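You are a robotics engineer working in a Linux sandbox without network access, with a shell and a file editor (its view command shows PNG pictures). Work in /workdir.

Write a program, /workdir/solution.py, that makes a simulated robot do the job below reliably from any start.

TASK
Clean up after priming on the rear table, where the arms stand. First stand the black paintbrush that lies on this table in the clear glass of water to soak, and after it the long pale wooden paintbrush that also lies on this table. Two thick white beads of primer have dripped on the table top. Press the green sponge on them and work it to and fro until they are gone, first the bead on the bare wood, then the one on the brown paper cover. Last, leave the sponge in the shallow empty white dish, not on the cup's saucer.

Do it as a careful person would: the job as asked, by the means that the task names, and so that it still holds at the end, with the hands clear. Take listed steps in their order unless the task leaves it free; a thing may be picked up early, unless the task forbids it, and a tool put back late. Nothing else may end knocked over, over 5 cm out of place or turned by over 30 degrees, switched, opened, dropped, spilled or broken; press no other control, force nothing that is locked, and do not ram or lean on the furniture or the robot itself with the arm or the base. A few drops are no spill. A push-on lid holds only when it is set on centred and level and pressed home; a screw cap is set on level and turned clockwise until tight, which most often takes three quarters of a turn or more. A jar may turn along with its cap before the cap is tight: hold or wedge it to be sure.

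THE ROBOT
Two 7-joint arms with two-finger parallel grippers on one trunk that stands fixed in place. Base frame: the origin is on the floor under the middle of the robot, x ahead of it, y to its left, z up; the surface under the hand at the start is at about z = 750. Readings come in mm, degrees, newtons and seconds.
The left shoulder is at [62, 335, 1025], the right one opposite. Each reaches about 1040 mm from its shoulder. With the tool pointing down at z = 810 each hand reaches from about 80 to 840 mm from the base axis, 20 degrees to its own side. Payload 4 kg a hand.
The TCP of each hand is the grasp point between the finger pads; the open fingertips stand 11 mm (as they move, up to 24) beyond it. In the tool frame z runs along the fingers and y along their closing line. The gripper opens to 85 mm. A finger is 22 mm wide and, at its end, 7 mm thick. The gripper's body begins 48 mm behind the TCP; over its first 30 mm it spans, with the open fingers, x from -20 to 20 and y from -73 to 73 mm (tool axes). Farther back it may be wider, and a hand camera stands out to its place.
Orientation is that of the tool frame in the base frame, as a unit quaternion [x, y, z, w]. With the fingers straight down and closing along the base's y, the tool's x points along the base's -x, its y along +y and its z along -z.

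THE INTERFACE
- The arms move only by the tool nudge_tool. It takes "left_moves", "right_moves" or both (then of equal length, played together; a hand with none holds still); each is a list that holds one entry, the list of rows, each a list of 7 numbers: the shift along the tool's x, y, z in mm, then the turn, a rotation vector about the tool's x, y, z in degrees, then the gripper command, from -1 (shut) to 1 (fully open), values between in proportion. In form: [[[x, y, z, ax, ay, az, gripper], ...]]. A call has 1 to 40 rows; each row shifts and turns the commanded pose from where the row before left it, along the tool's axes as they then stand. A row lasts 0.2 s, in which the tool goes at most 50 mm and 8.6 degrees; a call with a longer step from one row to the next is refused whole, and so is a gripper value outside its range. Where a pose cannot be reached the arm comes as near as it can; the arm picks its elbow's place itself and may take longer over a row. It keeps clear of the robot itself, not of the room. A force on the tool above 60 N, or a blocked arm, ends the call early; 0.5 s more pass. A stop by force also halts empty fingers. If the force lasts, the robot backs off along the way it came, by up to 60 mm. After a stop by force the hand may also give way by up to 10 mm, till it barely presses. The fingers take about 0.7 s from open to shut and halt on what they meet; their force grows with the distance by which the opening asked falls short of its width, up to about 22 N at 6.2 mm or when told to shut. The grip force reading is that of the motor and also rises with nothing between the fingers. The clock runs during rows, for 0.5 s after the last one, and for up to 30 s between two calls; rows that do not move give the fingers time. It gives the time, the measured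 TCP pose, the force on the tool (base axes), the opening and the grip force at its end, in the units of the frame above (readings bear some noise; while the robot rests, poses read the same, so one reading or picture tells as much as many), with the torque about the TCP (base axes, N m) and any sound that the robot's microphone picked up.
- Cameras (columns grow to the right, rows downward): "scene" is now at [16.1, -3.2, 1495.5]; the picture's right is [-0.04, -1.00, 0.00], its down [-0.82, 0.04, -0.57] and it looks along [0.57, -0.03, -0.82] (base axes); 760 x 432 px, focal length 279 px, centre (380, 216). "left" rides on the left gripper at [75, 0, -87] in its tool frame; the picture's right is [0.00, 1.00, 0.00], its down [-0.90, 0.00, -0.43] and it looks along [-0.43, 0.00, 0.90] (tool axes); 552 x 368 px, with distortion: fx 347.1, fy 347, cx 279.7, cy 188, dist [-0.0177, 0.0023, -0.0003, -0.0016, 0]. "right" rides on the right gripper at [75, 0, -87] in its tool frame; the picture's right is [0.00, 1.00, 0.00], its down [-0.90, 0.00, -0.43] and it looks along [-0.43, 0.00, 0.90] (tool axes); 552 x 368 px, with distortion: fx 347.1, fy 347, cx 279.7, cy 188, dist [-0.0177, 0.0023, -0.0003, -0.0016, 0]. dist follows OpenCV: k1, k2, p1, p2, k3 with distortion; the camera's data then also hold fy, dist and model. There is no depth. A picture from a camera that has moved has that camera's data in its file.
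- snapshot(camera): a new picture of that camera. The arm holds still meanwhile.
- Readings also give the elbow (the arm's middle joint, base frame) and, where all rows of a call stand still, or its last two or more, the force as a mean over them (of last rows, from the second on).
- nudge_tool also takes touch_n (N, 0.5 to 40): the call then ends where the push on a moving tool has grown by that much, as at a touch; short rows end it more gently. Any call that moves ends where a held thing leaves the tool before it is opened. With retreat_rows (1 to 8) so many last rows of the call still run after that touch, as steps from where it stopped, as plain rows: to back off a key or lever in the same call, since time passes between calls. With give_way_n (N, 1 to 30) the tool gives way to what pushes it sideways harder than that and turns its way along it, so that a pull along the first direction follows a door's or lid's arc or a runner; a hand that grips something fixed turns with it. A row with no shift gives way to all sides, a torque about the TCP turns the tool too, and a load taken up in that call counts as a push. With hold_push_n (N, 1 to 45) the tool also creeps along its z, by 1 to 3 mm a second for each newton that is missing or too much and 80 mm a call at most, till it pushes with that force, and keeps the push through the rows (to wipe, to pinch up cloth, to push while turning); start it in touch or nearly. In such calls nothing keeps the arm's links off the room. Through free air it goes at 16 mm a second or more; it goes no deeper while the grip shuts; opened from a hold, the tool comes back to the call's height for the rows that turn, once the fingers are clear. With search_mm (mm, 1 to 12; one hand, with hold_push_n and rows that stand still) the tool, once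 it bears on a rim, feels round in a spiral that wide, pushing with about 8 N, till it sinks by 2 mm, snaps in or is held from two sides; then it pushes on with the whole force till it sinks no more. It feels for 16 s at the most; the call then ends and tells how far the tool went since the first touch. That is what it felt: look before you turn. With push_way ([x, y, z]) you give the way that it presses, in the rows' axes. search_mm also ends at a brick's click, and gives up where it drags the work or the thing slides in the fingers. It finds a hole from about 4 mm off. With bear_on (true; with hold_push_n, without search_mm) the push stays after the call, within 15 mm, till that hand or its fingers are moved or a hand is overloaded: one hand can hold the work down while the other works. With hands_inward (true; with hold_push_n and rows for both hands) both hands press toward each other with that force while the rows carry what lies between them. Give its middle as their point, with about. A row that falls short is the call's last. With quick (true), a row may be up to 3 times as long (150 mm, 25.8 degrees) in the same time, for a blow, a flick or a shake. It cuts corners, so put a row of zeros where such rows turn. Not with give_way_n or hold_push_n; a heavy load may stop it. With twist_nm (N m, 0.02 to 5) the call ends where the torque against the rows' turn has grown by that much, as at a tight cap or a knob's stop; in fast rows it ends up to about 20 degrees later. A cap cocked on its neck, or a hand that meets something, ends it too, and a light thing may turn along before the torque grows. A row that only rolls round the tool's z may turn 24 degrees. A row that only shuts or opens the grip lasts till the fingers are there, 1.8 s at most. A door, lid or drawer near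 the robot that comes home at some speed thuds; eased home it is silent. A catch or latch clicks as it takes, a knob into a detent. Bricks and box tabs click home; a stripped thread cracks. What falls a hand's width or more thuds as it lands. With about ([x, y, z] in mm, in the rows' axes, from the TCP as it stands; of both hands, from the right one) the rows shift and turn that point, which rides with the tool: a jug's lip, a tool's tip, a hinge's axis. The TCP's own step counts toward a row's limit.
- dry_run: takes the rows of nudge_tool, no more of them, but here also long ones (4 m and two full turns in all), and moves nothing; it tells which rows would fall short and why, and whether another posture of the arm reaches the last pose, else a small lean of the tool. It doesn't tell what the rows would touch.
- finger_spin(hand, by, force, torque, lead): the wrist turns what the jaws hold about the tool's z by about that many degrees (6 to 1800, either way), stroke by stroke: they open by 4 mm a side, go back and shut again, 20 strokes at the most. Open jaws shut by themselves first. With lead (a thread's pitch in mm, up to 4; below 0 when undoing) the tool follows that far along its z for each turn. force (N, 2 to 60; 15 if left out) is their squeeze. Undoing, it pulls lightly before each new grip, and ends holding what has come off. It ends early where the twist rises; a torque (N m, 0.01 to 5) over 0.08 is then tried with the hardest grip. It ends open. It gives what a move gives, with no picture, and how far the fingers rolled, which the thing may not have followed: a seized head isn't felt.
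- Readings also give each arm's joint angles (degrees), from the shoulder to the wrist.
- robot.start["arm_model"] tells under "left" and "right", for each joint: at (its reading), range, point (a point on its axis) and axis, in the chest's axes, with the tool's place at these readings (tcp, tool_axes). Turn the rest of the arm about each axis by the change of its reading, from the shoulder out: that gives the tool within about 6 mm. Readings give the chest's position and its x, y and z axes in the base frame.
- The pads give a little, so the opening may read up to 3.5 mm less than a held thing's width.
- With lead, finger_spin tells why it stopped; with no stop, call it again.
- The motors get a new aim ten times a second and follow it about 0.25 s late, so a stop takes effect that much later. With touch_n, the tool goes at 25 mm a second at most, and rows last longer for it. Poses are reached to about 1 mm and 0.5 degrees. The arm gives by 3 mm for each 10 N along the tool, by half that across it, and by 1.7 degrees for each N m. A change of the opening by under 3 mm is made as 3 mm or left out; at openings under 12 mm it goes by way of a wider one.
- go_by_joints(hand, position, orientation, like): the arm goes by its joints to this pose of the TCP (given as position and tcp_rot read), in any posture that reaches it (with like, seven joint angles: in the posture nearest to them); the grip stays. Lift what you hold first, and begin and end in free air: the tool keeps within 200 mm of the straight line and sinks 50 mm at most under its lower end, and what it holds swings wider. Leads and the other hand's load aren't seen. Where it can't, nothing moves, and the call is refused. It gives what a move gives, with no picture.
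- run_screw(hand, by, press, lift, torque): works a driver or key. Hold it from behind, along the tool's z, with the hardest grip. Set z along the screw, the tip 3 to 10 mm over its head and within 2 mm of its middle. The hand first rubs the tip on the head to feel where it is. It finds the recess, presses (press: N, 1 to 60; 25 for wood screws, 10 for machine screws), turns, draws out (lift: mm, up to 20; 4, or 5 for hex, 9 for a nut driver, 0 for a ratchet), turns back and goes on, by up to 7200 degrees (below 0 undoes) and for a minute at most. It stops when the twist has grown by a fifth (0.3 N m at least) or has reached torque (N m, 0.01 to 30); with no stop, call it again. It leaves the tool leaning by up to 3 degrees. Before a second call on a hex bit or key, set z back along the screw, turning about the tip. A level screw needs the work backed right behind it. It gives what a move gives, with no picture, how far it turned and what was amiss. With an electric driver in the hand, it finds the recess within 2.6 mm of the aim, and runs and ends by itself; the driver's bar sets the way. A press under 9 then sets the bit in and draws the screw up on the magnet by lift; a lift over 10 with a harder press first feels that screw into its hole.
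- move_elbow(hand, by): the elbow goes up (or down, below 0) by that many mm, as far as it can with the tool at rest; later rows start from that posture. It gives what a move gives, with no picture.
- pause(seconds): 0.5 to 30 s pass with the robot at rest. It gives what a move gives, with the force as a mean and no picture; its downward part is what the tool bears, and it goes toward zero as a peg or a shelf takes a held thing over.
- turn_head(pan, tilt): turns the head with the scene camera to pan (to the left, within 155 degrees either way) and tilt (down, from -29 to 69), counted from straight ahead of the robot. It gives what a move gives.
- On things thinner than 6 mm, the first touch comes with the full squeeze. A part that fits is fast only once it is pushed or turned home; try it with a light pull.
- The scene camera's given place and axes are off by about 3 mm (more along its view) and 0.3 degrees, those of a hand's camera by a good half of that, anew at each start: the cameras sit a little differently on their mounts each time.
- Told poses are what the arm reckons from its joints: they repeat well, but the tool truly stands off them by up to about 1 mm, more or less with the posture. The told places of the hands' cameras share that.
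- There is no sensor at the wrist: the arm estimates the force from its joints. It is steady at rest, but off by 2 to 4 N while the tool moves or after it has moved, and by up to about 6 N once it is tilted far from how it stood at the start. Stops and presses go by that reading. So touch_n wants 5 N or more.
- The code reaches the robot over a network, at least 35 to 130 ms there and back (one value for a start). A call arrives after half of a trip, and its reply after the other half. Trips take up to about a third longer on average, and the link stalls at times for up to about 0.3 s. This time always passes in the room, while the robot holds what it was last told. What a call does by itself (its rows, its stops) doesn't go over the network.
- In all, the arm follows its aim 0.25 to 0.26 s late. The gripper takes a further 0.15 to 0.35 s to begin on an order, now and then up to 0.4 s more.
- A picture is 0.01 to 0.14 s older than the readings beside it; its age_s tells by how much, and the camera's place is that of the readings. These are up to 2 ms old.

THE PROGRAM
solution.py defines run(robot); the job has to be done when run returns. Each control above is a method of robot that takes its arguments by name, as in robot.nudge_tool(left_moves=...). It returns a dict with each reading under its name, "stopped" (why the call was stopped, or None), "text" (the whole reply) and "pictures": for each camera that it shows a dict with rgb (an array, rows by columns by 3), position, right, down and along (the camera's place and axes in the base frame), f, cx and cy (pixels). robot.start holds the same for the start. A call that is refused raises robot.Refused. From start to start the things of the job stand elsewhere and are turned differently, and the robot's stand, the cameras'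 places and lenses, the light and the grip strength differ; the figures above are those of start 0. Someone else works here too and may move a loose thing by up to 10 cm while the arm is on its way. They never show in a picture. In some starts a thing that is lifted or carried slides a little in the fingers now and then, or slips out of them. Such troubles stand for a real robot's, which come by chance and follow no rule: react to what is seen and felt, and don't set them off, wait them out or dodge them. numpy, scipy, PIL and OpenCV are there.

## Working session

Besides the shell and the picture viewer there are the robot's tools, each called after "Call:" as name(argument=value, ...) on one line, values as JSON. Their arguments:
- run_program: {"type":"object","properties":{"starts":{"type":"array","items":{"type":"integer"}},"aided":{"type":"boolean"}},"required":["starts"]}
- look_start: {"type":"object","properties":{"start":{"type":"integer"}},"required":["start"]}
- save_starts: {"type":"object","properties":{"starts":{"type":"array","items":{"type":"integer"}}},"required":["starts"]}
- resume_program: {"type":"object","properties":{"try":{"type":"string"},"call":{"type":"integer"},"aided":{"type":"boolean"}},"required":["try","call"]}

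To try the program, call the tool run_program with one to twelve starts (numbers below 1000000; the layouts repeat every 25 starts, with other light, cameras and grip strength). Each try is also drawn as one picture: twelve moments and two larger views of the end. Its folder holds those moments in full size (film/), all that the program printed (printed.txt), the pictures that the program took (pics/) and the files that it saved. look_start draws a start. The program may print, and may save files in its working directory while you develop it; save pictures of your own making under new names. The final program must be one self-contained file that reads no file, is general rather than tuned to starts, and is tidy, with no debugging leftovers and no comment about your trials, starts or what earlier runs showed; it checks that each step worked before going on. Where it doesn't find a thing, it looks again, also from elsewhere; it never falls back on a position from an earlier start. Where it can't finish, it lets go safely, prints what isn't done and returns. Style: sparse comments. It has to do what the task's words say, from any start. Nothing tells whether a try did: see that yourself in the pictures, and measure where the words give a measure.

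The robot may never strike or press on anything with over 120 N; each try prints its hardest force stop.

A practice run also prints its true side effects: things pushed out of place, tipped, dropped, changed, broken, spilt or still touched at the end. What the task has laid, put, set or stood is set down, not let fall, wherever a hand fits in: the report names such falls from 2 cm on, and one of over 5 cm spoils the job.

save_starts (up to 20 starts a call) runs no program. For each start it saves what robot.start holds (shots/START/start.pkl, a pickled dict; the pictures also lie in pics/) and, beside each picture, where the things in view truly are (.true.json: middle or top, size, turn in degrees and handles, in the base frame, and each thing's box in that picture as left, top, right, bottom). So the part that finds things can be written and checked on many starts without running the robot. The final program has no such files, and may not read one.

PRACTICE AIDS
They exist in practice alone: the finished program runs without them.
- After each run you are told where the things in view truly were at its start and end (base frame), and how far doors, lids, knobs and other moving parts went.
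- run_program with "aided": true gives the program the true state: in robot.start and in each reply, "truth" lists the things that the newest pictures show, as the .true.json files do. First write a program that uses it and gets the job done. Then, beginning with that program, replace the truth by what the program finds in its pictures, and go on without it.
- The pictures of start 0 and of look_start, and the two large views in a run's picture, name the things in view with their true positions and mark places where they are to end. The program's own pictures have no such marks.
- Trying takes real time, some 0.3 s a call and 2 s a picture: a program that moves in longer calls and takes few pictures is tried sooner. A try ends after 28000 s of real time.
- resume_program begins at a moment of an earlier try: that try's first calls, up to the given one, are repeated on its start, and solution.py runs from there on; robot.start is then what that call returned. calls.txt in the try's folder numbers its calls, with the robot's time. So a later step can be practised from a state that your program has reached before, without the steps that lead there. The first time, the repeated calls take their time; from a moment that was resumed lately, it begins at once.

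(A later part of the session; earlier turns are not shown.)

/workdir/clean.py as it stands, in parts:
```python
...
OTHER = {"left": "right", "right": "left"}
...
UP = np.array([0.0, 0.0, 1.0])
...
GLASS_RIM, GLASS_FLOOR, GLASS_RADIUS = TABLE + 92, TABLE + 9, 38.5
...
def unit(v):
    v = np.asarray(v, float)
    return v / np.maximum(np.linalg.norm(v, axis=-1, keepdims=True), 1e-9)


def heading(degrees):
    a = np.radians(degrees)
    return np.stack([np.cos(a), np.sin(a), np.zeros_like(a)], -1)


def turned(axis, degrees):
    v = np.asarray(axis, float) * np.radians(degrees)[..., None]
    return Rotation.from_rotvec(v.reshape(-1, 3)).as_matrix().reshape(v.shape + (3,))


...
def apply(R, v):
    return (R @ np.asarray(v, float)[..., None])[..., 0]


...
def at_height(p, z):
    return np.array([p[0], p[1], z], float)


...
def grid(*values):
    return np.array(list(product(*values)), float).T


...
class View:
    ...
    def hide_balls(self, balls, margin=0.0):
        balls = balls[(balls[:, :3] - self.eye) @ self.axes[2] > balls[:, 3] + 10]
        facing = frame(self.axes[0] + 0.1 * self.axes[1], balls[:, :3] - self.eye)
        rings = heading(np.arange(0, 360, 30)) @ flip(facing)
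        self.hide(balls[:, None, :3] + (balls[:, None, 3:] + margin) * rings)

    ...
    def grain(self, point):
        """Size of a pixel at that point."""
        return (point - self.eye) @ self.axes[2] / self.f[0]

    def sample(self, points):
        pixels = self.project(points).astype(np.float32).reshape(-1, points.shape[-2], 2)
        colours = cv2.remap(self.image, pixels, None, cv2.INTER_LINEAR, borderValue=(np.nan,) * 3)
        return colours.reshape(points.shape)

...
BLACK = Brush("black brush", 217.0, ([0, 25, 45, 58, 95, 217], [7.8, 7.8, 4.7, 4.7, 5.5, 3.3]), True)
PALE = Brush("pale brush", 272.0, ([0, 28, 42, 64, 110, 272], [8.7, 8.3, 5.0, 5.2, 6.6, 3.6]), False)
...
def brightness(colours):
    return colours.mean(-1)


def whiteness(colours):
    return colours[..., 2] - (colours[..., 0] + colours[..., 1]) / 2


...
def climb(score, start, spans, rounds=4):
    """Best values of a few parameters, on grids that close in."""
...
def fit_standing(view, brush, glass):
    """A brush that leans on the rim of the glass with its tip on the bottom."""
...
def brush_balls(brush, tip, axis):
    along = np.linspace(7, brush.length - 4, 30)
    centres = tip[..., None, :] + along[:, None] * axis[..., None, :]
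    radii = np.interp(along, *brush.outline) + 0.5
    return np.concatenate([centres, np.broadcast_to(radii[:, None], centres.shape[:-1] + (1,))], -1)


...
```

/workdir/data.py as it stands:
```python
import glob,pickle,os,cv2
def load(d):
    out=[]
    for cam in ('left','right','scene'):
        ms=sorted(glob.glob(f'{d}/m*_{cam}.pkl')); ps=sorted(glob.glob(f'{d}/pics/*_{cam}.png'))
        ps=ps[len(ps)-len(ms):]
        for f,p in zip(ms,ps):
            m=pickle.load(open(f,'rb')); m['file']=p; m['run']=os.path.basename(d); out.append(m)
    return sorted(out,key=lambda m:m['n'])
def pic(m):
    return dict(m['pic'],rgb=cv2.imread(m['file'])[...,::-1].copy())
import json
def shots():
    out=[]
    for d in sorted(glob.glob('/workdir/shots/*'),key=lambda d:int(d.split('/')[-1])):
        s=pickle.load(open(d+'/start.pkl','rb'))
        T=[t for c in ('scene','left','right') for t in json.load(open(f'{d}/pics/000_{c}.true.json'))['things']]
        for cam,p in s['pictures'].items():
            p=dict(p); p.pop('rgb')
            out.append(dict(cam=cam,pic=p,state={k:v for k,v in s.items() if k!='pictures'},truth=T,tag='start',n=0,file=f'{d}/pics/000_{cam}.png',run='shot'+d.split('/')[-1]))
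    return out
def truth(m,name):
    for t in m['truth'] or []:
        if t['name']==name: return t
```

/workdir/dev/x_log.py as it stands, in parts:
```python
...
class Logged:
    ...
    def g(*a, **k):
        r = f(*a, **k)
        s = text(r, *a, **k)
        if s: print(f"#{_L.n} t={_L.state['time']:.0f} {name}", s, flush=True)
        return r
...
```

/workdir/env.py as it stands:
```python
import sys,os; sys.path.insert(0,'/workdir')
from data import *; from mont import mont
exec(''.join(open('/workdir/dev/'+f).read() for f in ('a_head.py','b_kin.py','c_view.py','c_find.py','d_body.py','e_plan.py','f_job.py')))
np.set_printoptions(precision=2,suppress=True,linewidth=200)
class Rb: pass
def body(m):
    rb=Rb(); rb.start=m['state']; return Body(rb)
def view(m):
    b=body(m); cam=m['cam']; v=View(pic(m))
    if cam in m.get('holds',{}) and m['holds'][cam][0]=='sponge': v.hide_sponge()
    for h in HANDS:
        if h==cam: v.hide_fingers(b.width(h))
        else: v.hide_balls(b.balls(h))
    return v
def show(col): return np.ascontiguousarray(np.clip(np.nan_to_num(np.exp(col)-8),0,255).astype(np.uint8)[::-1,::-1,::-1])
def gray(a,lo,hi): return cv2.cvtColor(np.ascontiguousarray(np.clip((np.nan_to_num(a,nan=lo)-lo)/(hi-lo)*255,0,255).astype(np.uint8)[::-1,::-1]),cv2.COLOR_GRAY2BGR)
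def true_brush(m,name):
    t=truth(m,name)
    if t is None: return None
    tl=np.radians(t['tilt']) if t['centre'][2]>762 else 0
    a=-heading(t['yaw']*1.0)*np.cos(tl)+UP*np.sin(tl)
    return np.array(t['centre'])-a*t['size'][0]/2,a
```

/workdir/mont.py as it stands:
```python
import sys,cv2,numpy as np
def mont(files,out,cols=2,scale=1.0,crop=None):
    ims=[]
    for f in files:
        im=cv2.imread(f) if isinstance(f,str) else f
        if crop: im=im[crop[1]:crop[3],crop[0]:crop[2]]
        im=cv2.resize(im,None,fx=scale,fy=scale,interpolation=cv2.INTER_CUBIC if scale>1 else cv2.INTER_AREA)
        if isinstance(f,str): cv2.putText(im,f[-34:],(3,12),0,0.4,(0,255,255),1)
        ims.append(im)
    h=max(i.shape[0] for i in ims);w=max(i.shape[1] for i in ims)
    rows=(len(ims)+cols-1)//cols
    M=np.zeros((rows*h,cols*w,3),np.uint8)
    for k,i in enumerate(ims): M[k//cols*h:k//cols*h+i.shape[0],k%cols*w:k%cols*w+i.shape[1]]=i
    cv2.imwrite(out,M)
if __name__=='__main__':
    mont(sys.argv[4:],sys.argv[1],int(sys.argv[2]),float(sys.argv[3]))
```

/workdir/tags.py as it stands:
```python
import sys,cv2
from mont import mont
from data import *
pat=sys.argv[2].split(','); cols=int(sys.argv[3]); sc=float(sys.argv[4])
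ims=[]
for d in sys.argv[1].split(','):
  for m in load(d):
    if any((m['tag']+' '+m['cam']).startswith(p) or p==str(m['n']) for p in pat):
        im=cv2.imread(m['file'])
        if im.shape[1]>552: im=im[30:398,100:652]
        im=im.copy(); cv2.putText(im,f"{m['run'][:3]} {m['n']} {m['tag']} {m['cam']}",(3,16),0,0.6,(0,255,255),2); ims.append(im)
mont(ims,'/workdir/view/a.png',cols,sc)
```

View /workdir/view/a.png

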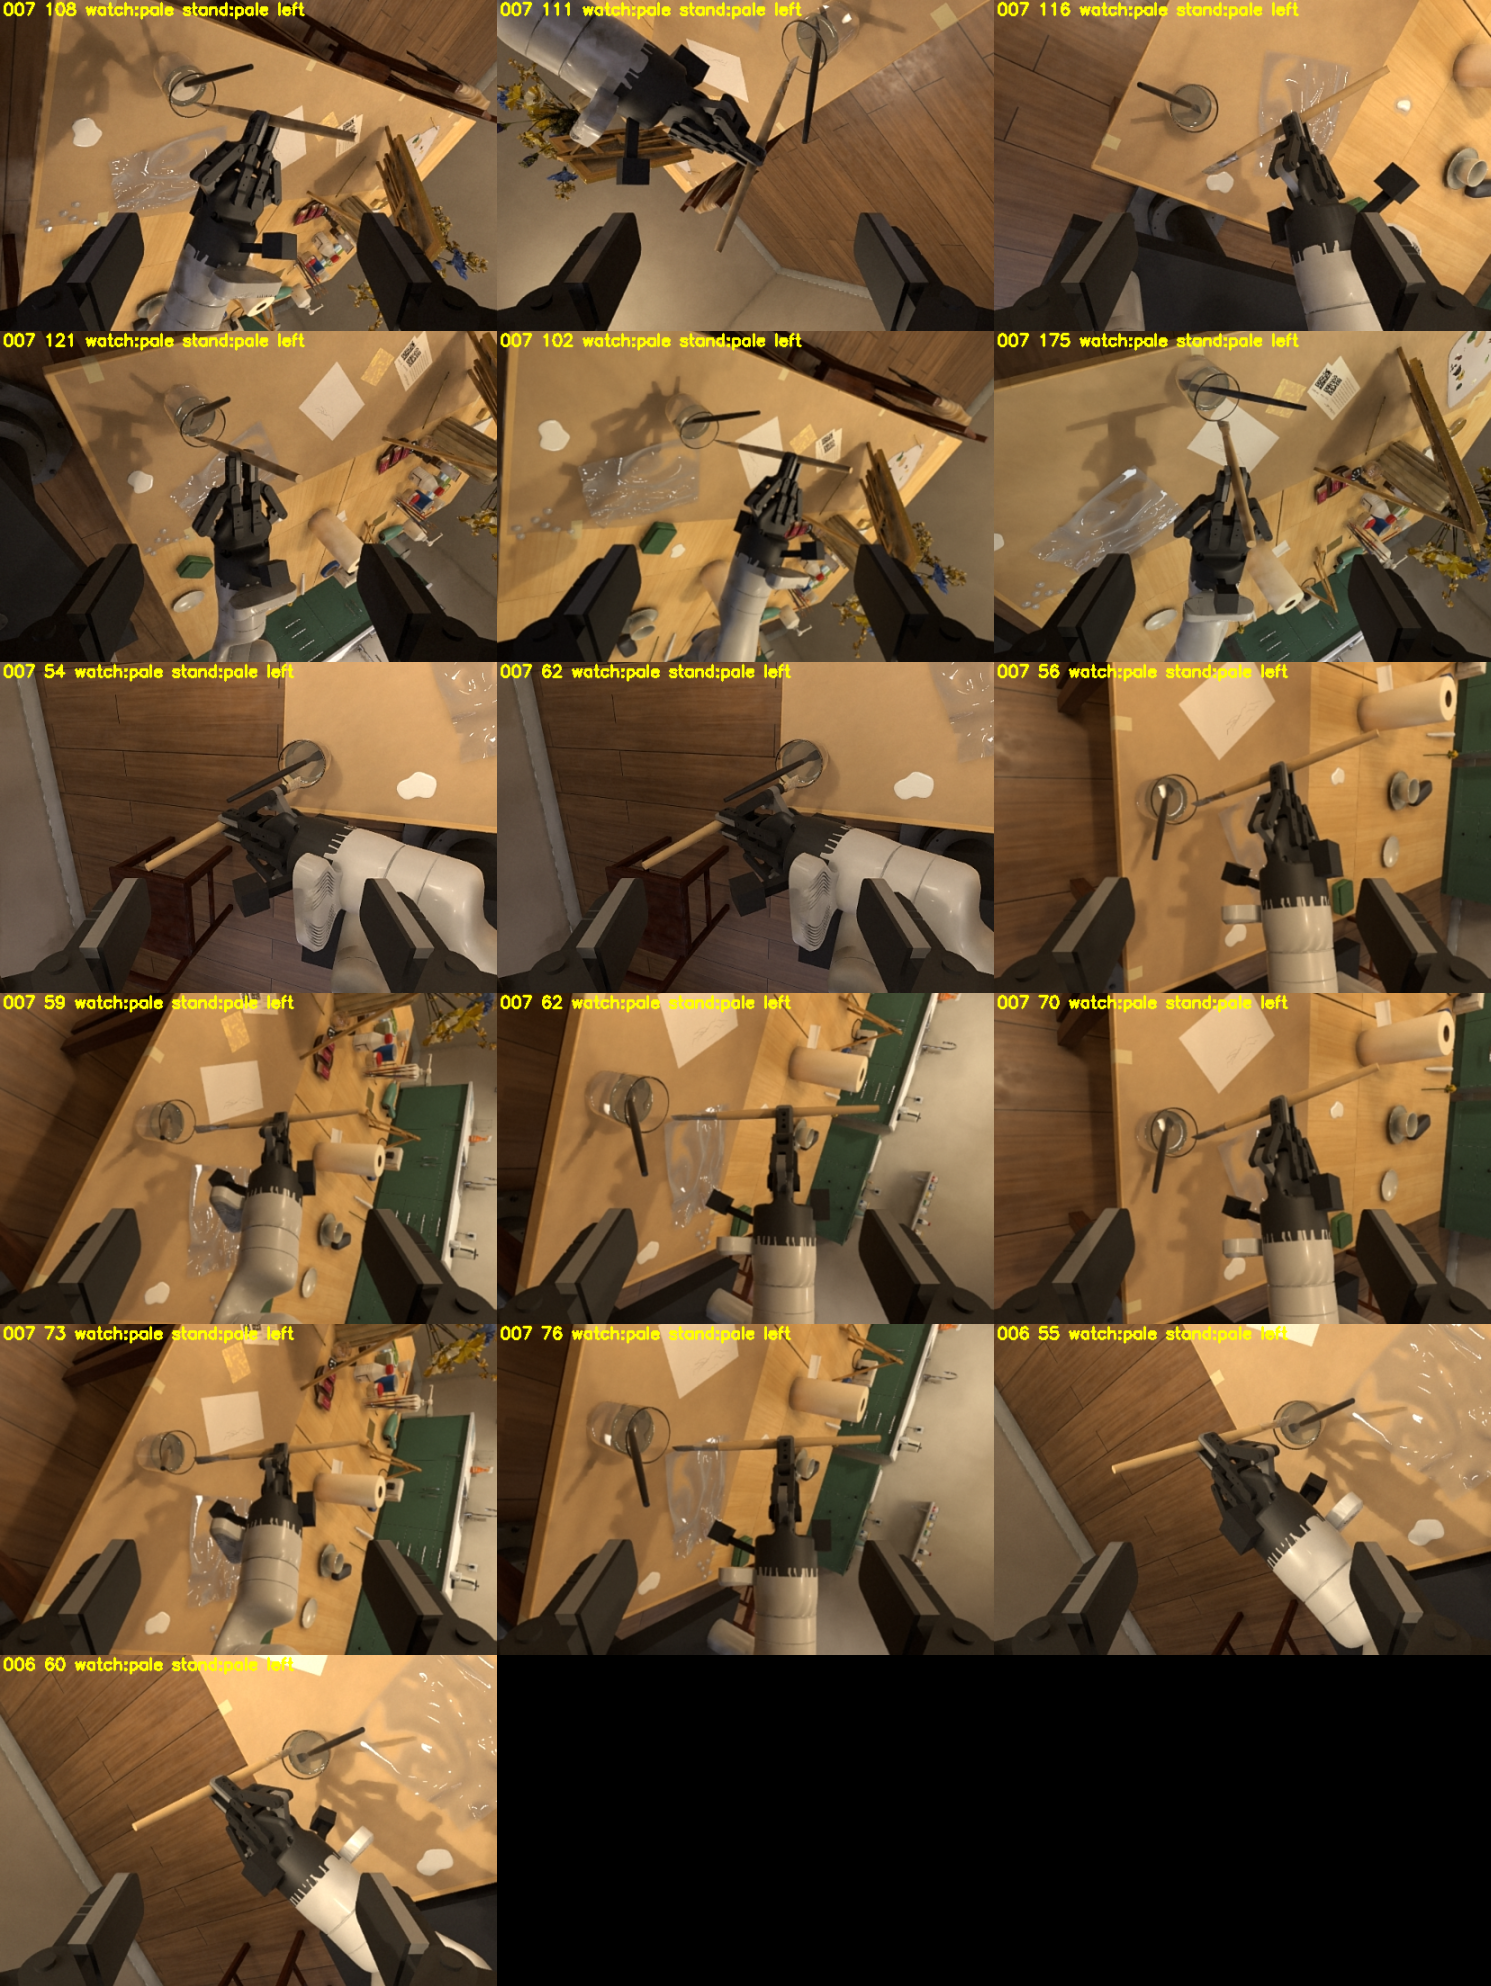

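```bash
cd /workdir && cat > evalh.py <<'EOF'
from env import *
import glob
def make(kind):
  def bs(view, brush, tip, axis, first=20, unseen=0.25):
    tip, axis = np.broadcast_arrays(np.atleast_2d(tip), np.atleast_2d(axis))
    along = np.concatenate([np.arange(first, brush.length - 12, 6), brush.length + np.array([-8, -3, 3, 8]), [-3, -8]])
    spine = tip[:, None] + along[:, None] * axis[:, None]
    across = unit(np.cross(axis[:, None], spine - view.eye))
    half = np.interp(along, *brush.outline)
    blur = np.clip(1.1 * view.grain(spine), 1.4, 3.5)
    inner, outer = np.maximum(half - blur, 0), half + blur
    def sides(offset):
        return np.stack([view.sample(spine + sign * offset[..., None] * across) for sign in (1, -1)])
    on, off = sides(inner), sides(outer)
    weight = np.ones(len(along))
    def size(d): return np.abs(brightness(d)) + kind.get('c',0)*np.abs(whiteness(d))
    edge = size(on-off)
    if kind.get('mid'): edge=np.maximum(edge,size(sides(0.4*half)-off))
    edge = edge - kind.get('k',1)*size(sides(outer+kind.get('o',2)*blur)-off)
    fit = np.tanh(np.maximum(edge,0)/kind.get('s',0.15))
    fit = kind.get('m',0.75) * fit.min(0) + (1-kind.get('m',0.75)) * fit.max(0)
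    if kind.get('even'):
        mid=on.mean(0)
        ref=np.nanmedian(mid[:,(along>64)&(along<brush.length)],1,keepdims=True)
        dev=np.abs(brightness(mid-ref))/kind['even']+np.abs(whiteness(mid-ref))/kind.get('evenc',0.2)
        like=np.exp(-dev**2)
        fit=np.where(along>64,like*(kind.get('b',0)+(1-kind.get('b',0))*fit),fit)
    if kind.get('hue'):
        w=whiteness(on.mean(0)); fit=np.where(along>64,fit*np.clip((-w-0.15)/0.15,0,1),fit)
    fit=np.nan_to_num(fit,nan=unseen)
    beyond = (along < 0) | (along > brush.length)
    weight[beyond] *= -1
    weight[-2:] *= first < 10
    return np.where(beyond, np.maximum(fit, 0), fit) @ weight / weight[~beyond].sum()
  return bs
def nominal(m):
    h=OTHER[m['cam']]; b=body(m); p,R=b.pose(h); L=m['load'][h][:,:3]@R.T+p
    ax=unit(L[-1]-L[0]); return L[0]-7*ax,ax,p+18*R[:,2],R[:,1]
if __name__=='__main__':
  import warnings; warnings.simplefilter('ignore')
  M=[m for d in sorted(glob.glob('runs/00[67]*')) for m in load(d) if m['tag'].startswith('watch:pale') and 'load' in m]
  V=[view(m) for m in M]
  for m,v in zip(M,V):
    for r in m['rods'].values(): v.hide_balls(r,3)
  for kind in [dict(),dict(c=1),dict(c=1,mid=1,s=0.1),dict(c=1,mid=1,s=0.1,even=0.6),dict(c=1,mid=1,s=0.1,even=0.5,b=0.2),dict(c=1,mid=1,s=0.08,k=1.5,even=0.6,m=0.85)]:
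    bs=make(kind); T=[];F=[]
    for m,v in zip(M,V):
      if m['n']==116: continue
      tip,axis,pinch,hinge=nominal(m)
      def pose(slide, shift, turn):
        R = turned(hinge, turn); moved = tip - pinch + slide[:, None] * axis + shift[:, None] * np.cross(hinge, axis)
        return pinch + apply(R, moved), apply(R, axis)
      sc=lambda *x: bs(v,PALE,*pose(*x))
      kept,best=climb(sc,[0,0,0],(4,3,1.5),3)
      tr=grid(np.arange(-36,37,6),np.arange(-8,9,2),np.arange(-36,37,1.0)); s=sc(*tr)
      T.append(kept); F.append(s[np.abs(tr[2]-best[2])>6].max())
    print(kind); print(' T',np.array(T)); print(' F',np.array(F),'minT %.2f maxF %.2f minmargin %.2f'%(min(T),max(F),min(np.subtract(T,F))))
EOF
time python evalh.py
```

```text
{}
 T [0.59 0.56 0.57 0.5  0.49 0.76 0.76 0.65 0.61 0.62 0.64 0.67 0.51 0.55 0.58]
 F [0.32 0.26 0.47 0.32 0.33 0.28 0.29 0.4  0.29 0.21 0.27 0.25 0.21 0.26 0.22] minT 0.49 maxF 0.47 minmargin 0.11
{'c': 1}
 T [0.64 0.59 0.59 0.51 0.5  0.79 0.76 0.67 0.63 0.69 0.64 0.7  0.59 0.56 0.58]
 F [0.34 0.28 0.53 0.33 0.34 0.29 0.31 0.41 0.29 0.27 0.3  0.26 0.27 0.29 0.24] minT 0.50 maxF 0.53 minmargin 0.06
{'c': 1, 'mid': 1, 's': 0.1}
 T [0.75 0.77 0.6  0.55 0.52 0.87 0.81 0.83 0.7  0.84 0.8  0.86 0.77 0.73 0.75]
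 F [0.44 0.43 0.54 0.41 0.4  0.39 0.47 0.53 0.43 0.43 0.5  0.45 0.43 0.45 0.43] minT 0.52 maxF 0.54 minmargin 0.05
{'c': 1, 'mid': 1, 's': 0.1, 'even': 0.6}
 T [0.74 0.76 0.59 0.55 0.52 0.78 0.77 0.73 0.6  0.78 0.77 0.72 0.73 0.71 0.62]
 F [0.39 0.37 0.55 0.35 0.38 0.32 0.43 0.36 0.34 0.4  0.44 0.35 0.4  0.42 0.31] minT 0.52 maxF 0.55 minmargin 0.04
{'c': 1, 'mid': 1, 's': 0.1, 'even': 0.5, 'b': 0.2}
 T [0.74 0.76 0.58 0.55 0.52 0.77 0.76 0.74 0.59 0.78 0.77 0.72 0.71 0.71 0.63]
 F [0.42 0.39 0.55 0.37 0.4  0.32 0.45 0.36 0.39 0.45 0.48 0.39 0.45 0.47 0.35] minT 0.52 maxF 0.55 minmargin 0.04
{'c': 1, 'mid': 1, 's': 0.08, 'k': 1.5, 'even': 0.6, 'm': 0.85}
 T [0.74 0.75 0.58 0.51 0.49 0.75 0.76 0.68 0.6  0.77 0.73 0.64 0.7  0.66 0.5 ]
 F [0.34 0.3  0.55 0.31 0.33 0.24 0.41 0.31 0.33 0.32 0.32 0.29 0.35 0.34 0.26] minT 0.49 maxF 0.55 minmargin 0.03
real	0m40.257s
user	0m33.428s
sys	0m7.452s
```

```bash
cd /workdir && cat > evals.py <<'EOF'
from evalh import *
import warnings; warnings.simplefilter('ignore')
M=[m for d in sorted(glob.glob('runs/00[67]*')) for m in load(d) if m['tag'].startswith('confirm:glass') and 'load' in m]
kinds=[dict(c=1,mid=1,s=0.1,even=0.6),dict(c=1,mid=1,s=0.1,even=0.6,hue=1),dict(c=0,mid=0,s=0.15,even=0.6,hue=1)]
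for m in M:
    v=view(m); g=truth(m,'brush water glass')
    if g is None: continue
    glass=np.array(g['centre'],float); tb=truth(m,'flat paintbrush'); tp=truth(m,'bristle paintbrush')
    if tb and tb['centre'][2]>800:
        f=fit_standing(v,BLACK,glass); v.hide_balls(brush_balls(BLACK,f.tip,f.axis),2)
    inn=tp is not None and tp['centre'][2]>800
    def pose(azimuth, aside, foot):
        out, across = heading(azimuth), heading(azimuth + 90)
        tip = at_height(glass, GLASS_FLOOR + 1) - foot[:, None] * out + aside[:, None] * across
        lip = np.sqrt(31 ** 2 - np.minimum(np.abs(aside), 30) ** 2)
        return tip, unit((foot + lip)[:, None] * out + (GLASS_RIM - GLASS_FLOOR) * UP)
    s=f"{m['run']} {m['n']:3d} {'IN ' if inn else '-  '}"
    for k in kinds:
        bs=make(k); sc=lambda *x: bs(v,PALE,*pose(*x),first=90)
        tr=grid(np.arange(0, 360, 3), np.arange(-18, 19, 3), (12, 20, 28))
        b,val=climb(sc,tr[:,np.argmax(sc(*tr))],(3,3,4),3)
        t,a=pose(*val[:,None]); mid=(t+a*136)[0]
        s+=f" | {b:.2f} "+(f"err {np.linalg.norm(mid-tp['centre']):4.0f}" if inn else '        ')
    print(s)
EOF
time python evals.py; python tags.py runs/007_start8,runs/007_start4,runs/007_start10,runs/007_start2,runs/007_start9,runs/006_start0 "confirm:glass stands:pale" 4 0.7
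```

```text
006_start0   9 -   | 0.36          | 0.36          | 0.11         
006_start0  36 -   | 0.42          | 0.42          | 0.22         
006_start0  71 IN  | 0.79 err    6 | 0.79 err    6 | 0.56 err   45
006_start0 165 IN  | 0.72 err    6 | 0.72 err    6 | 0.49 err   37
006_start0 168 IN  | 0.72 err    6 | 0.72 err    6 | 0.50 err   37
006_start0 171 IN  | 0.72 err    6 | 0.72 err    6 | 0.49 err   10
006_start0 179 IN  | 0.68 err   37 | 0.68 err   37 | 0.53 err   36
006_start0 182 IN  | 0.67 err   37 | 0.67 err   37 | 0.51 err   36
007_start10  11 -   | 0.43          | 0.43          | 0.22         
007_start10  37 -   | 0.41          | 0.41          | 0.22         
007_start10  40 -   | 0.60          | 0.60          | 0.25         
007_start10  66 -   | 0.42          | 0.42          | 0.22         
007_start10  69 -   | 0.62          | 0.62          | 0.26         
007_start10  95 -   | 0.43          | 0.43          | 0.22         
007_start10  98 -   | 0.46          | 0.46          | 0.24         
007_start10 124 -   | 0.41          | 0.41          | 0.22         
007_start10 127 -   | 0.42          | 0.42          | 0.26         
007_start10 154 -   | 0.40          | 0.40          | 0.23         
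007_start10 186 IN  | 0.80 err    3 | 0.80 err    3 | 0.54 err    5
007_start10 253 IN  | 0.79 err   10 | 0.79 err   10 | 0.59 err    8
007_start10 256 IN  | 0.79 err   10 | 0.79 err   10 | 0.48 err   23
007_start2   9 -   | 0.27          | 0.27          | 0.23         
007_start2  36 -   | 0.43          | 0.43          | 0.25         
007_start2  73 IN  | 0.52 err    8 | 0.52 err    8 | 0.49 err    2
007_start2 431 IN  | 0.50 err    8 | 0.50 err    8 | 0.50 err    8
007_start2 434 IN  | 0.46 err    6 | 0.46 err    6 | 0.46 err    7
007_start4   9 -   | 0.30          | 0.30          | 0.10         
007_start4  51 -   | 0.24          | 0.24          | 0.14         
007_start4  54 -   | 0.32          | 0.32          | 0.14         
007_start4  81 -   | 0.62          | 0.62          | 0.30         
007_start4 113 IN  | 0.48 err    3 | 0.48 err    3 | 0.42 err    3
007_start4 200 IN  | 0.49 err    4 | 0.49 err    4 | 0.44 err    3
007_start4 203 IN  | 0.48 err    3 | 0.48 err    3 | 0.43 err    3
007_start4 206 IN  | 0.46 err    3 | 0.46 err    3 | 0.46 err    2
007_start8   9 -   | 0.23          | 0.23          | 0.11         
007_start8  32 -   | 0.21          | 0.21          | 0.10         
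007_start8  35 -   | 0.34          | 0.34          | 0.20         
007_start8  62 -   | 0.51          | 0.51          | 0.25         
007_start8  87 -   | 0.53          | 0.53          | 0.31         
007_start8  90 -   | 0.50          | 0.50          | 0.24         
007_start8 132 IN  | 0.46 err    4 | 0.46 err    4 | 0.43 err    3
007_start8 234 IN  | 0.45 err    4 | 0.45 err    4 | 0.45 err    4
007_start8 237 IN  | 0.45 err    4 | 0.45 err    4 | 0.45 err    4
007_start9   9 -   | 0.23          | 0.23          | 0.12         
007_start9  38 -   | 0.39          | 0.39          | 0.29         
007_start9  87 IN  | 0.85 err   11 | 0.85 err   11 | 0.67 err   10
007_start9  90 IN  | 0.76 err    7 | 0.76 err    7 | 0.57 err    9
007_start9  98 IN  | 0.64 err   97 | 0.64 err   97 | 0.65 err    1
007_start9 101 IN  | 0.83 err    0 | 0.83 err    0 | 0.60 err    1
real	0m39.458s
user	0m30.979s
sys	0m9.004s
```

View /workdir/view/a.png

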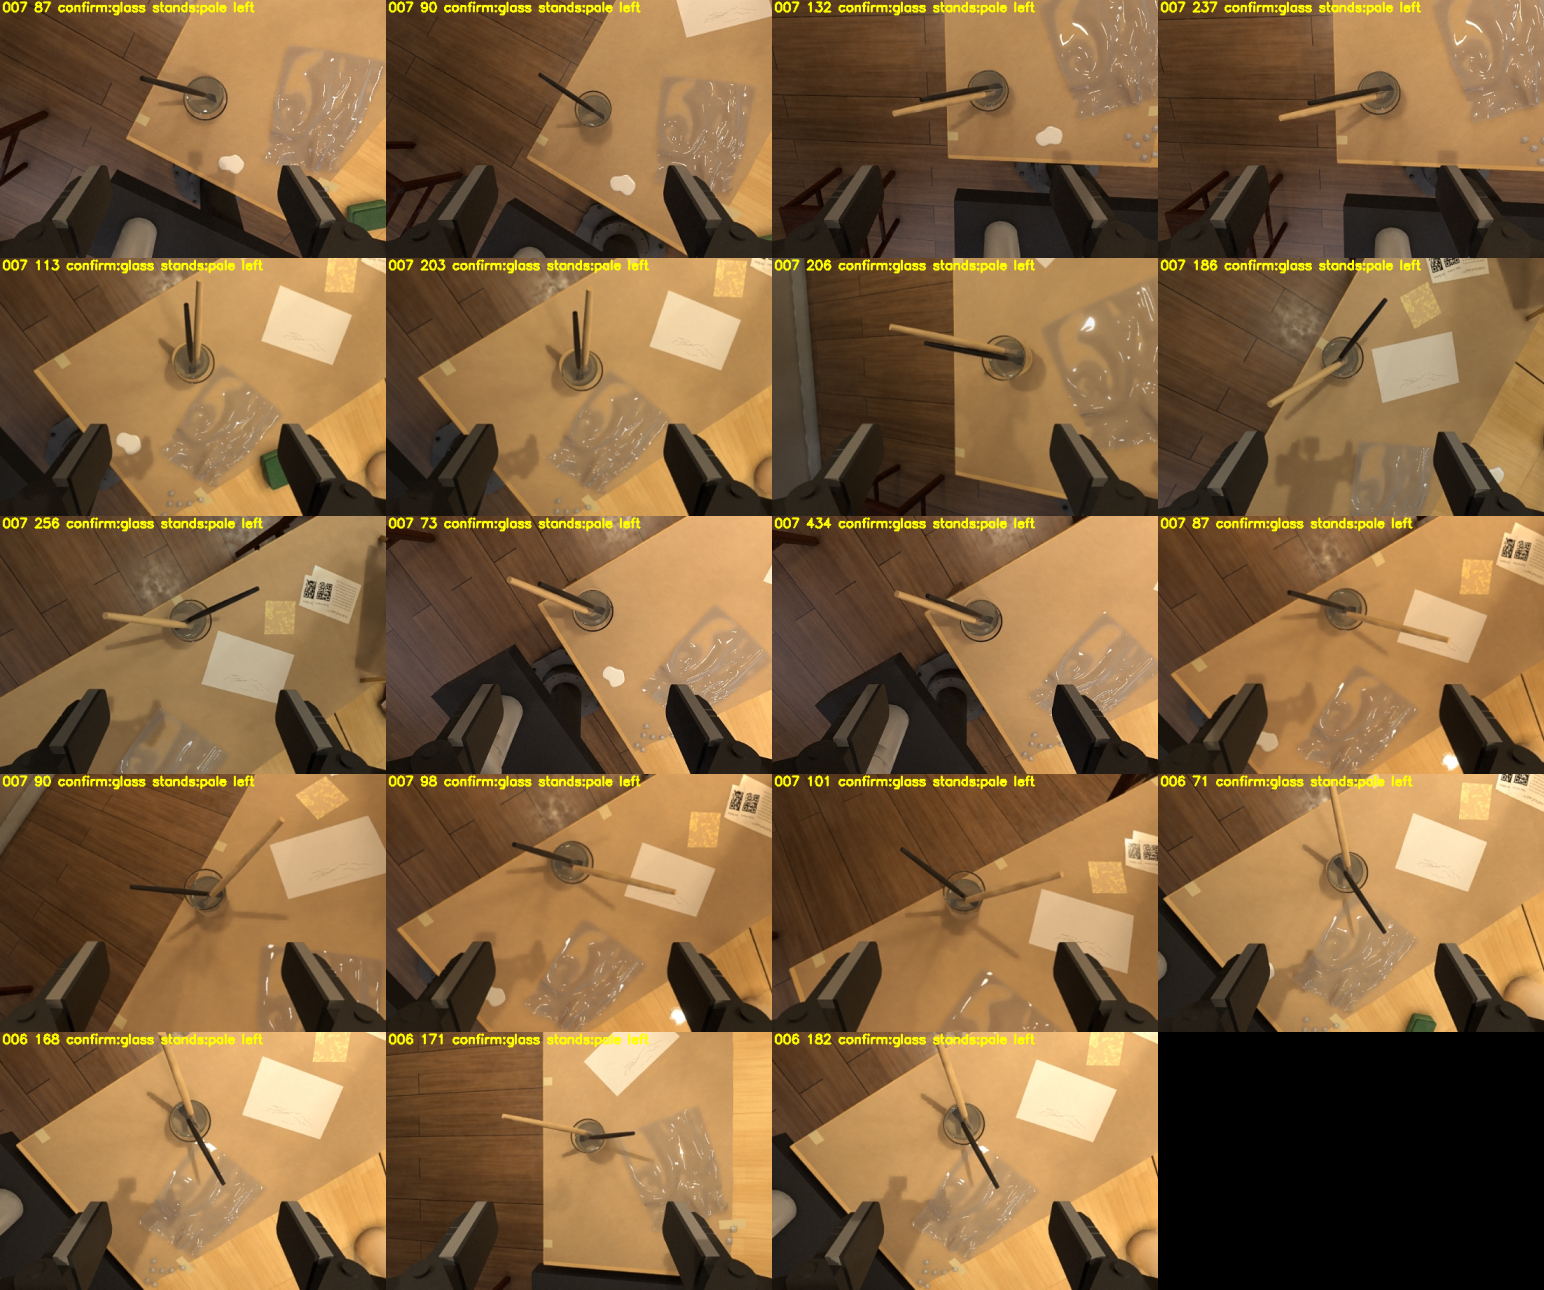

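```bash
cd /workdir && python - <<'EOF'
s=open('evalh.py').read()
s=s.replace("    fit = kind.get('m',0.75) * fit.min(0)","    if kind.get('one'): fit=np.where(np.isnan(fit),kind['one']*fit[::-1],fit)\n    fit = kind.get('m',0.75) * fit.min(0)")
s=s.replace("mid=on.mean(0)","mid=np.nanmean(on,0)")
open('evalh.py','w').write(s)
EOF
cat > evals.py <<'EOF'
from evalh import *
import warnings; warnings.simplefilter('ignore')
M=[m for d in sorted(glob.glob('runs/00[67]*')) for m in load(d) if m['tag'].startswith('confirm:glass') and 'load' in m]
kinds=[dict(s=0.15,even=0.6,one=0.7),dict(s=0.1,even=0.6,one=0.7,k=1.5,m=0.85),dict(s=0.1,c=1,even=0.5,one=0.7,k=1.5,m=0.85,o=1.5),dict(s=0.1,mid=1,even=0.6,one=0.7,k=2.5,m=0.9)]
prev=None; res=[]
for m in M:
    v=view(m); g=truth(m,'brush water glass')
    if g is None: continue
    glass=np.array(g['centre'],float); tb=truth(m,'flat paintbrush'); tp=truth(m,'bristle paintbrush')
    if tb and tb['centre'][2]>800:
        f=fit_standing(v,BLACK,glass); v.hide_balls(brush_balls(BLACK,f.tip,f.axis),1.5)
    inn=tp is not None and tp['centre'][2]>800
    def pose(azimuth, aside, foot):
        out, across = heading(azimuth), heading(azimuth + 90)
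        tip = at_height(glass, GLASS_FLOOR + 1) - foot[:, None] * out + aside[:, None] * across
        lip = np.sqrt(31 ** 2 - np.minimum(np.abs(aside), 30) ** 2)
        return tip, unit((foot + lip)[:, None] * out + (GLASS_RIM - GLASS_FLOOR) * UP)
    s=f"{m['run']:12s} {m['n']:3d} {'IN ' if inn else '-  '}"
    sets=[[v]]
    if prev and prev[0]['run']==m['run'] and m['n']-prev[0]['n']<5 and np.linalg.norm(v.eye-prev[1].eye)>100: sets.append([v,prev[1]])
    for vs in sets:
      for ki,k in enumerate(kinds):
        bs=make(k); sc=lambda *x: np.mean([bs(u,PALE,*pose(*x),first=90) for u in vs],0)
        tr=grid(np.arange(0, 360, 3), np.arange(-18, 19, 3), (12, 20, 28))
        b,val=climb(sc,tr[:,np.argmax(sc(*tr))],(3,3,4),3)
        t,a=pose(*val[:,None]); mid=(t+a*136)[0]
        s+=f" | {b:.2f} "+(f"{np.linalg.norm(mid-tp['centre']):3.0f}" if inn else '   ')
        res.append((len(vs),ki,inn,b))
      s+=' ##'
    if inn or len(sets)>1: print(s)
    prev=(m,v)
res=np.array(res)
for n in (1,2):
  for ki in range(len(kinds)):
    r=res[(res[:,0]==n)&(res[:,1]==ki)]; print(n,ki,'neg max %.2f pos min %.2f'%(r[r[:,2]==0,3].max(),r[r[:,2]==1,3].min()))
EOF
time python evals.py
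```

```text
006_start0    71 IN  | 0.54  45 | 0.57  45 | 0.60  46 | 0.70   9 ##
006_start0   165 IN  | 0.48  37 | 0.51  37 | 0.52  37 | 0.68   7 ##
006_start0   168 IN  | 0.47  36 | 0.48  37 | 0.48  37 | 0.64   7 ##
006_start0   171 IN  | 0.49  10 | 0.47  11 | 0.50  10 | 0.52   8 ## | 0.40   4 | 0.36   6 | 0.40   5 | 0.47   6 ##
006_start0   179 IN  | 0.48  36 | 0.52  36 | 0.53  36 | 0.63  37 ##
006_start0   182 IN  | 0.49  36 | 0.53  36 | 0.53  36 | 0.61  37 ##
007_start10   40 -   | 0.25     | 0.18     | 0.25     | 0.23     ## | 0.19     | 0.15     | 0.19     | 0.14     ##
007_start10   69 -   | 0.26     | 0.17     | 0.26     | 0.19     ## | 0.18     | 0.13     | 0.17     | 0.10     ##
007_start10   98 -   | 0.24     | 0.18     | 0.26     | 0.19     ## | 0.19     | 0.14     | 0.20     | 0.17     ##
007_start10  127 -   | 0.26     | 0.16     | 0.24     | 0.17     ## | 0.20     | 0.16     | 0.16     | 0.14     ##
007_start10  186 IN  | 0.57   3 | 0.56   3 | 0.56  17 | 0.64   3 ##
007_start10  253 IN  | 0.62   8 | 0.62  10 | 0.68   9 | 0.73   9 ##
007_start10  256 IN  | 0.43  23 | 0.47  23 | 0.49  23 | 0.50  22 ##
007_start2    73 IN  | 0.65   4 | 0.61   9 | 0.63   2 | 0.67   2 ##
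007_start2   431 IN  | 0.73   5 | 0.70   6 | 0.65   5 | 0.70   6 ##
007_start2   434 IN  | 0.76   4 | 0.75   4 | 0.70   5 | 0.72   5 ##
007_start4    54 -   | 0.14     | 0.11     | 0.14     | 0.16     ## | 0.10     | 0.09     | 0.09     | 0.13     ##
007_start4   113 IN  | 0.57   3 | 0.61   4 | 0.60   3 | 0.75   4 ##
007_start4   200 IN  | 0.58   3 | 0.62   3 | 0.58   5 | 0.72   3 ##
007_start4   203 IN  | 0.58   3 | 0.62   4 | 0.60   3 | 0.73   4 ##
007_start4   206 IN  | 0.53   4 | 0.52   4 | 0.56   4 | 0.53   8 ## | 0.40  12 | 0.45   4 | 0.37  12 | 0.59   4 ##
007_start8    35 -   | 0.20     | 0.18     | 0.14     | 0.12     ## | 0.12     | 0.09     | 0.09     | 0.09     ##
007_start8    90 -   | 0.23     | 0.24     | 0.22     | 0.24     ## | 0.21     | 0.20     | 0.22     | 0.23     ##
007_start8   132 IN  | 0.58   4 | 0.57   4 | 0.64   3 | 0.55   3 ##
007_start8   234 IN  | 0.54   5 | 0.54   1 | 0.62   3 | 0.55   4 ##
007_start8   237 IN  | 0.57   1 | 0.57   1 | 0.61   1 | 0.59   2 ##
007_start9    87 IN  | 0.67  10 | 0.74  10 | 0.80  10 | 0.53  97 ##
007_start9    90 IN  | 0.57   9 | 0.58   8 | 0.60   7 | 0.69  10 ## | 0.61   5 | 0.63   4 | 0.67   4 | 0.37   6 ##
007_start9    98 IN  | 0.65   1 | 0.38  98 | 0.74   1 | 0.47  98 ##
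007_start9   101 IN  | 0.60   1 | 0.65   9 | 0.67   9 | 0.76  10 ## | 0.62   5 | 0.65   5 | 0.68   5 | 0.40  10 ##
1 0 neg max 0.42 pos min 0.43
1 1 neg max 0.43 pos min 0.38
1 2 neg max 0.43 pos min 0.48
1 3 neg max 0.47 pos min 0.47
2 0 neg max 0.21 pos min 0.40
2 1 neg max 0.20 pos min 0.36
2 2 neg max 0.22 pos min 0.37
2 3 neg max 0.23 pos min 0.37
real	1m7.748s
user	0m52.064s
sys	0m15.968s
```

```bash
cd /workdir && python - <<'EOF'
s=open('evalh.py').read()
import re
a=s.index("for kind in [");b=s.index("]:\n",a)
s=s[:a]+"for kind in [dict(s=0.1,c=1,even=0.5,one=0.7,k=1.5,m=0.85,o=1.5),dict(s=0.1,c=1,even=0.6,one=0.7,k=1.5,m=0.85,o=1.5,mid=1),dict(s=0.1,c=1,even=0.7,one=0.7,k=1.2,m=0.8,o=1.5)"+s[b:]
open('evalh.py','w').write(s)
EOF
python evalh.py; grep -n "watch\|strongest\|Trouble\|fit_held" runs/007_start10/printed.txt | cut -c1-200 | head -40; grep -n "Trouble\|dry\|go_by" runs/007_start{2,8,4,9}/printed.txt | cut -c1-240
```

```text
{'s': 0.1, 'c': 1, 'even': 0.5, 'one': 0.7, 'k': 1.5, 'm': 0.85, 'o': 1.5}
 T [0.69 0.63 0.58 0.5  0.51 0.67 0.75 0.54 0.62 0.67 0.66 0.52 0.56 0.54 0.37]
 F [0.25 0.22 0.43 0.28 0.29 0.22 0.23 0.23 0.22 0.22 0.23 0.16 0.24 0.24 0.16] minT 0.37 maxF 0.43 minmargin 0.15
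{'s': 0.1, 'c': 1, 'even': 0.6, 'one': 0.7, 'k': 1.5, 'm': 0.85, 'o': 1.5, 'mid': 1}
 T [0.79 0.8  0.59 0.52 0.51 0.76 0.79 0.69 0.65 0.77 0.77 0.62 0.68 0.67 0.47]
 F [0.35 0.33 0.53 0.37 0.35 0.26 0.37 0.31 0.32 0.33 0.35 0.3  0.35 0.4  0.27] minT 0.47 maxF 0.53 minmargin 0.06
{'s': 0.1, 'c': 1, 'even': 0.7, 'one': 0.7, 'k': 1.2, 'm': 0.8, 'o': 1.5}
 T [0.72 0.68 0.6  0.52 0.52 0.73 0.76 0.62 0.65 0.71 0.72 0.6  0.61 0.6  0.48]
 F [0.29 0.25 0.53 0.31 0.32 0.25 0.27 0.28 0.25 0.28 0.27 0.22 0.28 0.29 0.21] minT 0.48 maxF 0.53 minmargin 0.07
7:Trouble: the glass and the black brush over it could not be made out
17:Trouble: the glass and the black brush over it could not be made out
27:Trouble: the glass and the black brush over it could not be made out
37:Trouble: the glass and the black brush over it could not be made out
47:#143 t=282 strongest [watch] (0.45 [739.1 421.2 841. ] -180/0) true [739.0, 421.0, 796.0] -3.0 [750.0, 842.0]
48:#143 t=282 fit_held 0.65 dtip [ 1.6 -0.   2.8] mid [804.7 418.  969.2] (0.65 [747.  418.2 877.3] 180/58) nominal [802.6 418.  966.7] side 0.92 w [11.2] true [803.0, 418.0, 968.0] -180.0 [873.0, 106
50:#145 t=289 strongest [stand] (0.22 [739.  420.6 841. ] -180/0) true [739.0, 421.0, 796.0] -3.0 [750.0, 842.0]
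57:#175 t=347 strongest [watch] (0.78 [738.8 418.  841. ] -180/0) true [739.0, 421.0, 796.0] -3.0 [750.0, 842.0]
58:#175 t=347 fit_held 0.53 dtip [ 3.6  3.7 -6. ] mid [679.5 435.1 992.6] (0.53 [729.5 410.5 868.5] -26/66) nominal [677.  435.1 998.2] side 0.20 w [12.8] true [678.0, 435.0, 1000.0] -31.0 [873.0, 112
60:#177 t=354 strongest [stand] (0.66 [738.5 417.8 841. ] -180/0) true [739.0, 421.0, 796.0] -3.0 [750.0, 842.0]
71:#204 t=397 strongest [sponge_hand] (0.65 [393.5 -77.8 750. ] 164/0) true [396.0, -77.0, 766.0] None 782.0 true [498.0, -379.0, 758.0] 9.0 [750.0, 766.0]
86:#241 t=471 strongest [put_away] (0.52 [ 497.8 -380.7  765. ] -180/0) true [499.0, -380.0, 866.0] None 885.0 true [498.0, -379.0, 758.0] 9.0 [750.0, 766.0]
88:#248 t=482 strongest [put_away] (0.66 [ 497.6 -380.2  761. ] -76/0) true [499.0, -381.0, 778.0] None 797.0 true [498.0, -379.0, 758.0] 9.0 [750.0, 766.0]
89:#248 t=482 strongest [put_away] (0.51 [ 498.9 -383.1  765. ] -180/0) true [499.0, -381.0, 778.0] None 797.0 true [498.0, -379.0, 758.0] 9.0 [750.0, 766.0]
runs/007_start2/printed.txt:54:Trouble: primer is left after wiping
runs/007_start2/printed.txt:81:Trouble: primer is left after wiping
runs/007_start2/printed.txt:83:  #222 go_by_joints
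runs/007_start2/printed.txt:105:Trouble: primer is left after wiping
runs/007_start2/printed.txt:128:Trouble: primer is left after wiping
runs/007_start2/printed.txt:143:Trouble: the sponge cannot be brought to the dish
runs/007_start8/printed.txt:11:Trouble: it slipped out of the fingers
runs/007_start8/printed.txt:32:Trouble: it slipped out of the fingers
runs/007_start8/printed.txt:94:Trouble: the right arm found no way back: it found no way there; nothing moved
runs/007_start8/printed.txt:95:  #229 go_by_joints
runs/007_start4/printed.txt:14:Trouble: the fingers missed the black brush
runs/007_start9/printed.txt:38:Trouble: the pale brush is not seen standing in the glass
runs/007_start9/printed.txt:58:Trouble: the pale brush was not found
runs/007_start9/printed.txt:59:Trouble while letting go: a move was refused: 1.0023529411764707 is not a number from -1 to 1
runs/007_start9/printed.txt:60:Trouble while letting go: a move was refused: 1.0023529411764707 is not a number from -1 to 1
runs/007_start9/printed.txt:61:Trouble: a move was refused: 1.0023529411764707 is not a number from -1 to 1
runs/007_start9/printed.txt:62:Trouble while letting go: a move was refused: 1.0023529411764707 is not a number from -1 to 1
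runs/007_start9/printed.txt:63:Trouble while letting go: a move was refused: 1.0023529411764707 is not a number from -1 to 1
runs/007_start9/printed.txt:64:Trouble: a move was refused: 1.0023529411764707 is not a number from -1 to 1
runs/007_start9/printed.txt:65:Trouble while letting go: a move was refused: 1.0023529411764707 is not a number from -1 to 1
runs/007_start9/printed.txt:66:Trouble while letting go: a move was refused: 1.0023529411764707 is not a number from -1 to 1
runs/007_start9/printed.txt:67:Trouble: a move was refused: 1.0023529411764707 is not a number from -1 to 1
runs/007_start9/printed.txt:68:Trouble while letting go: a move was refused: 1.0023529411764707 is not a number from -1 to 1
runs/007_start9/printed.txt:69:Trouble while letting go: a move was refused: 1.0023529411764707 is not a number from -1 to 1
```

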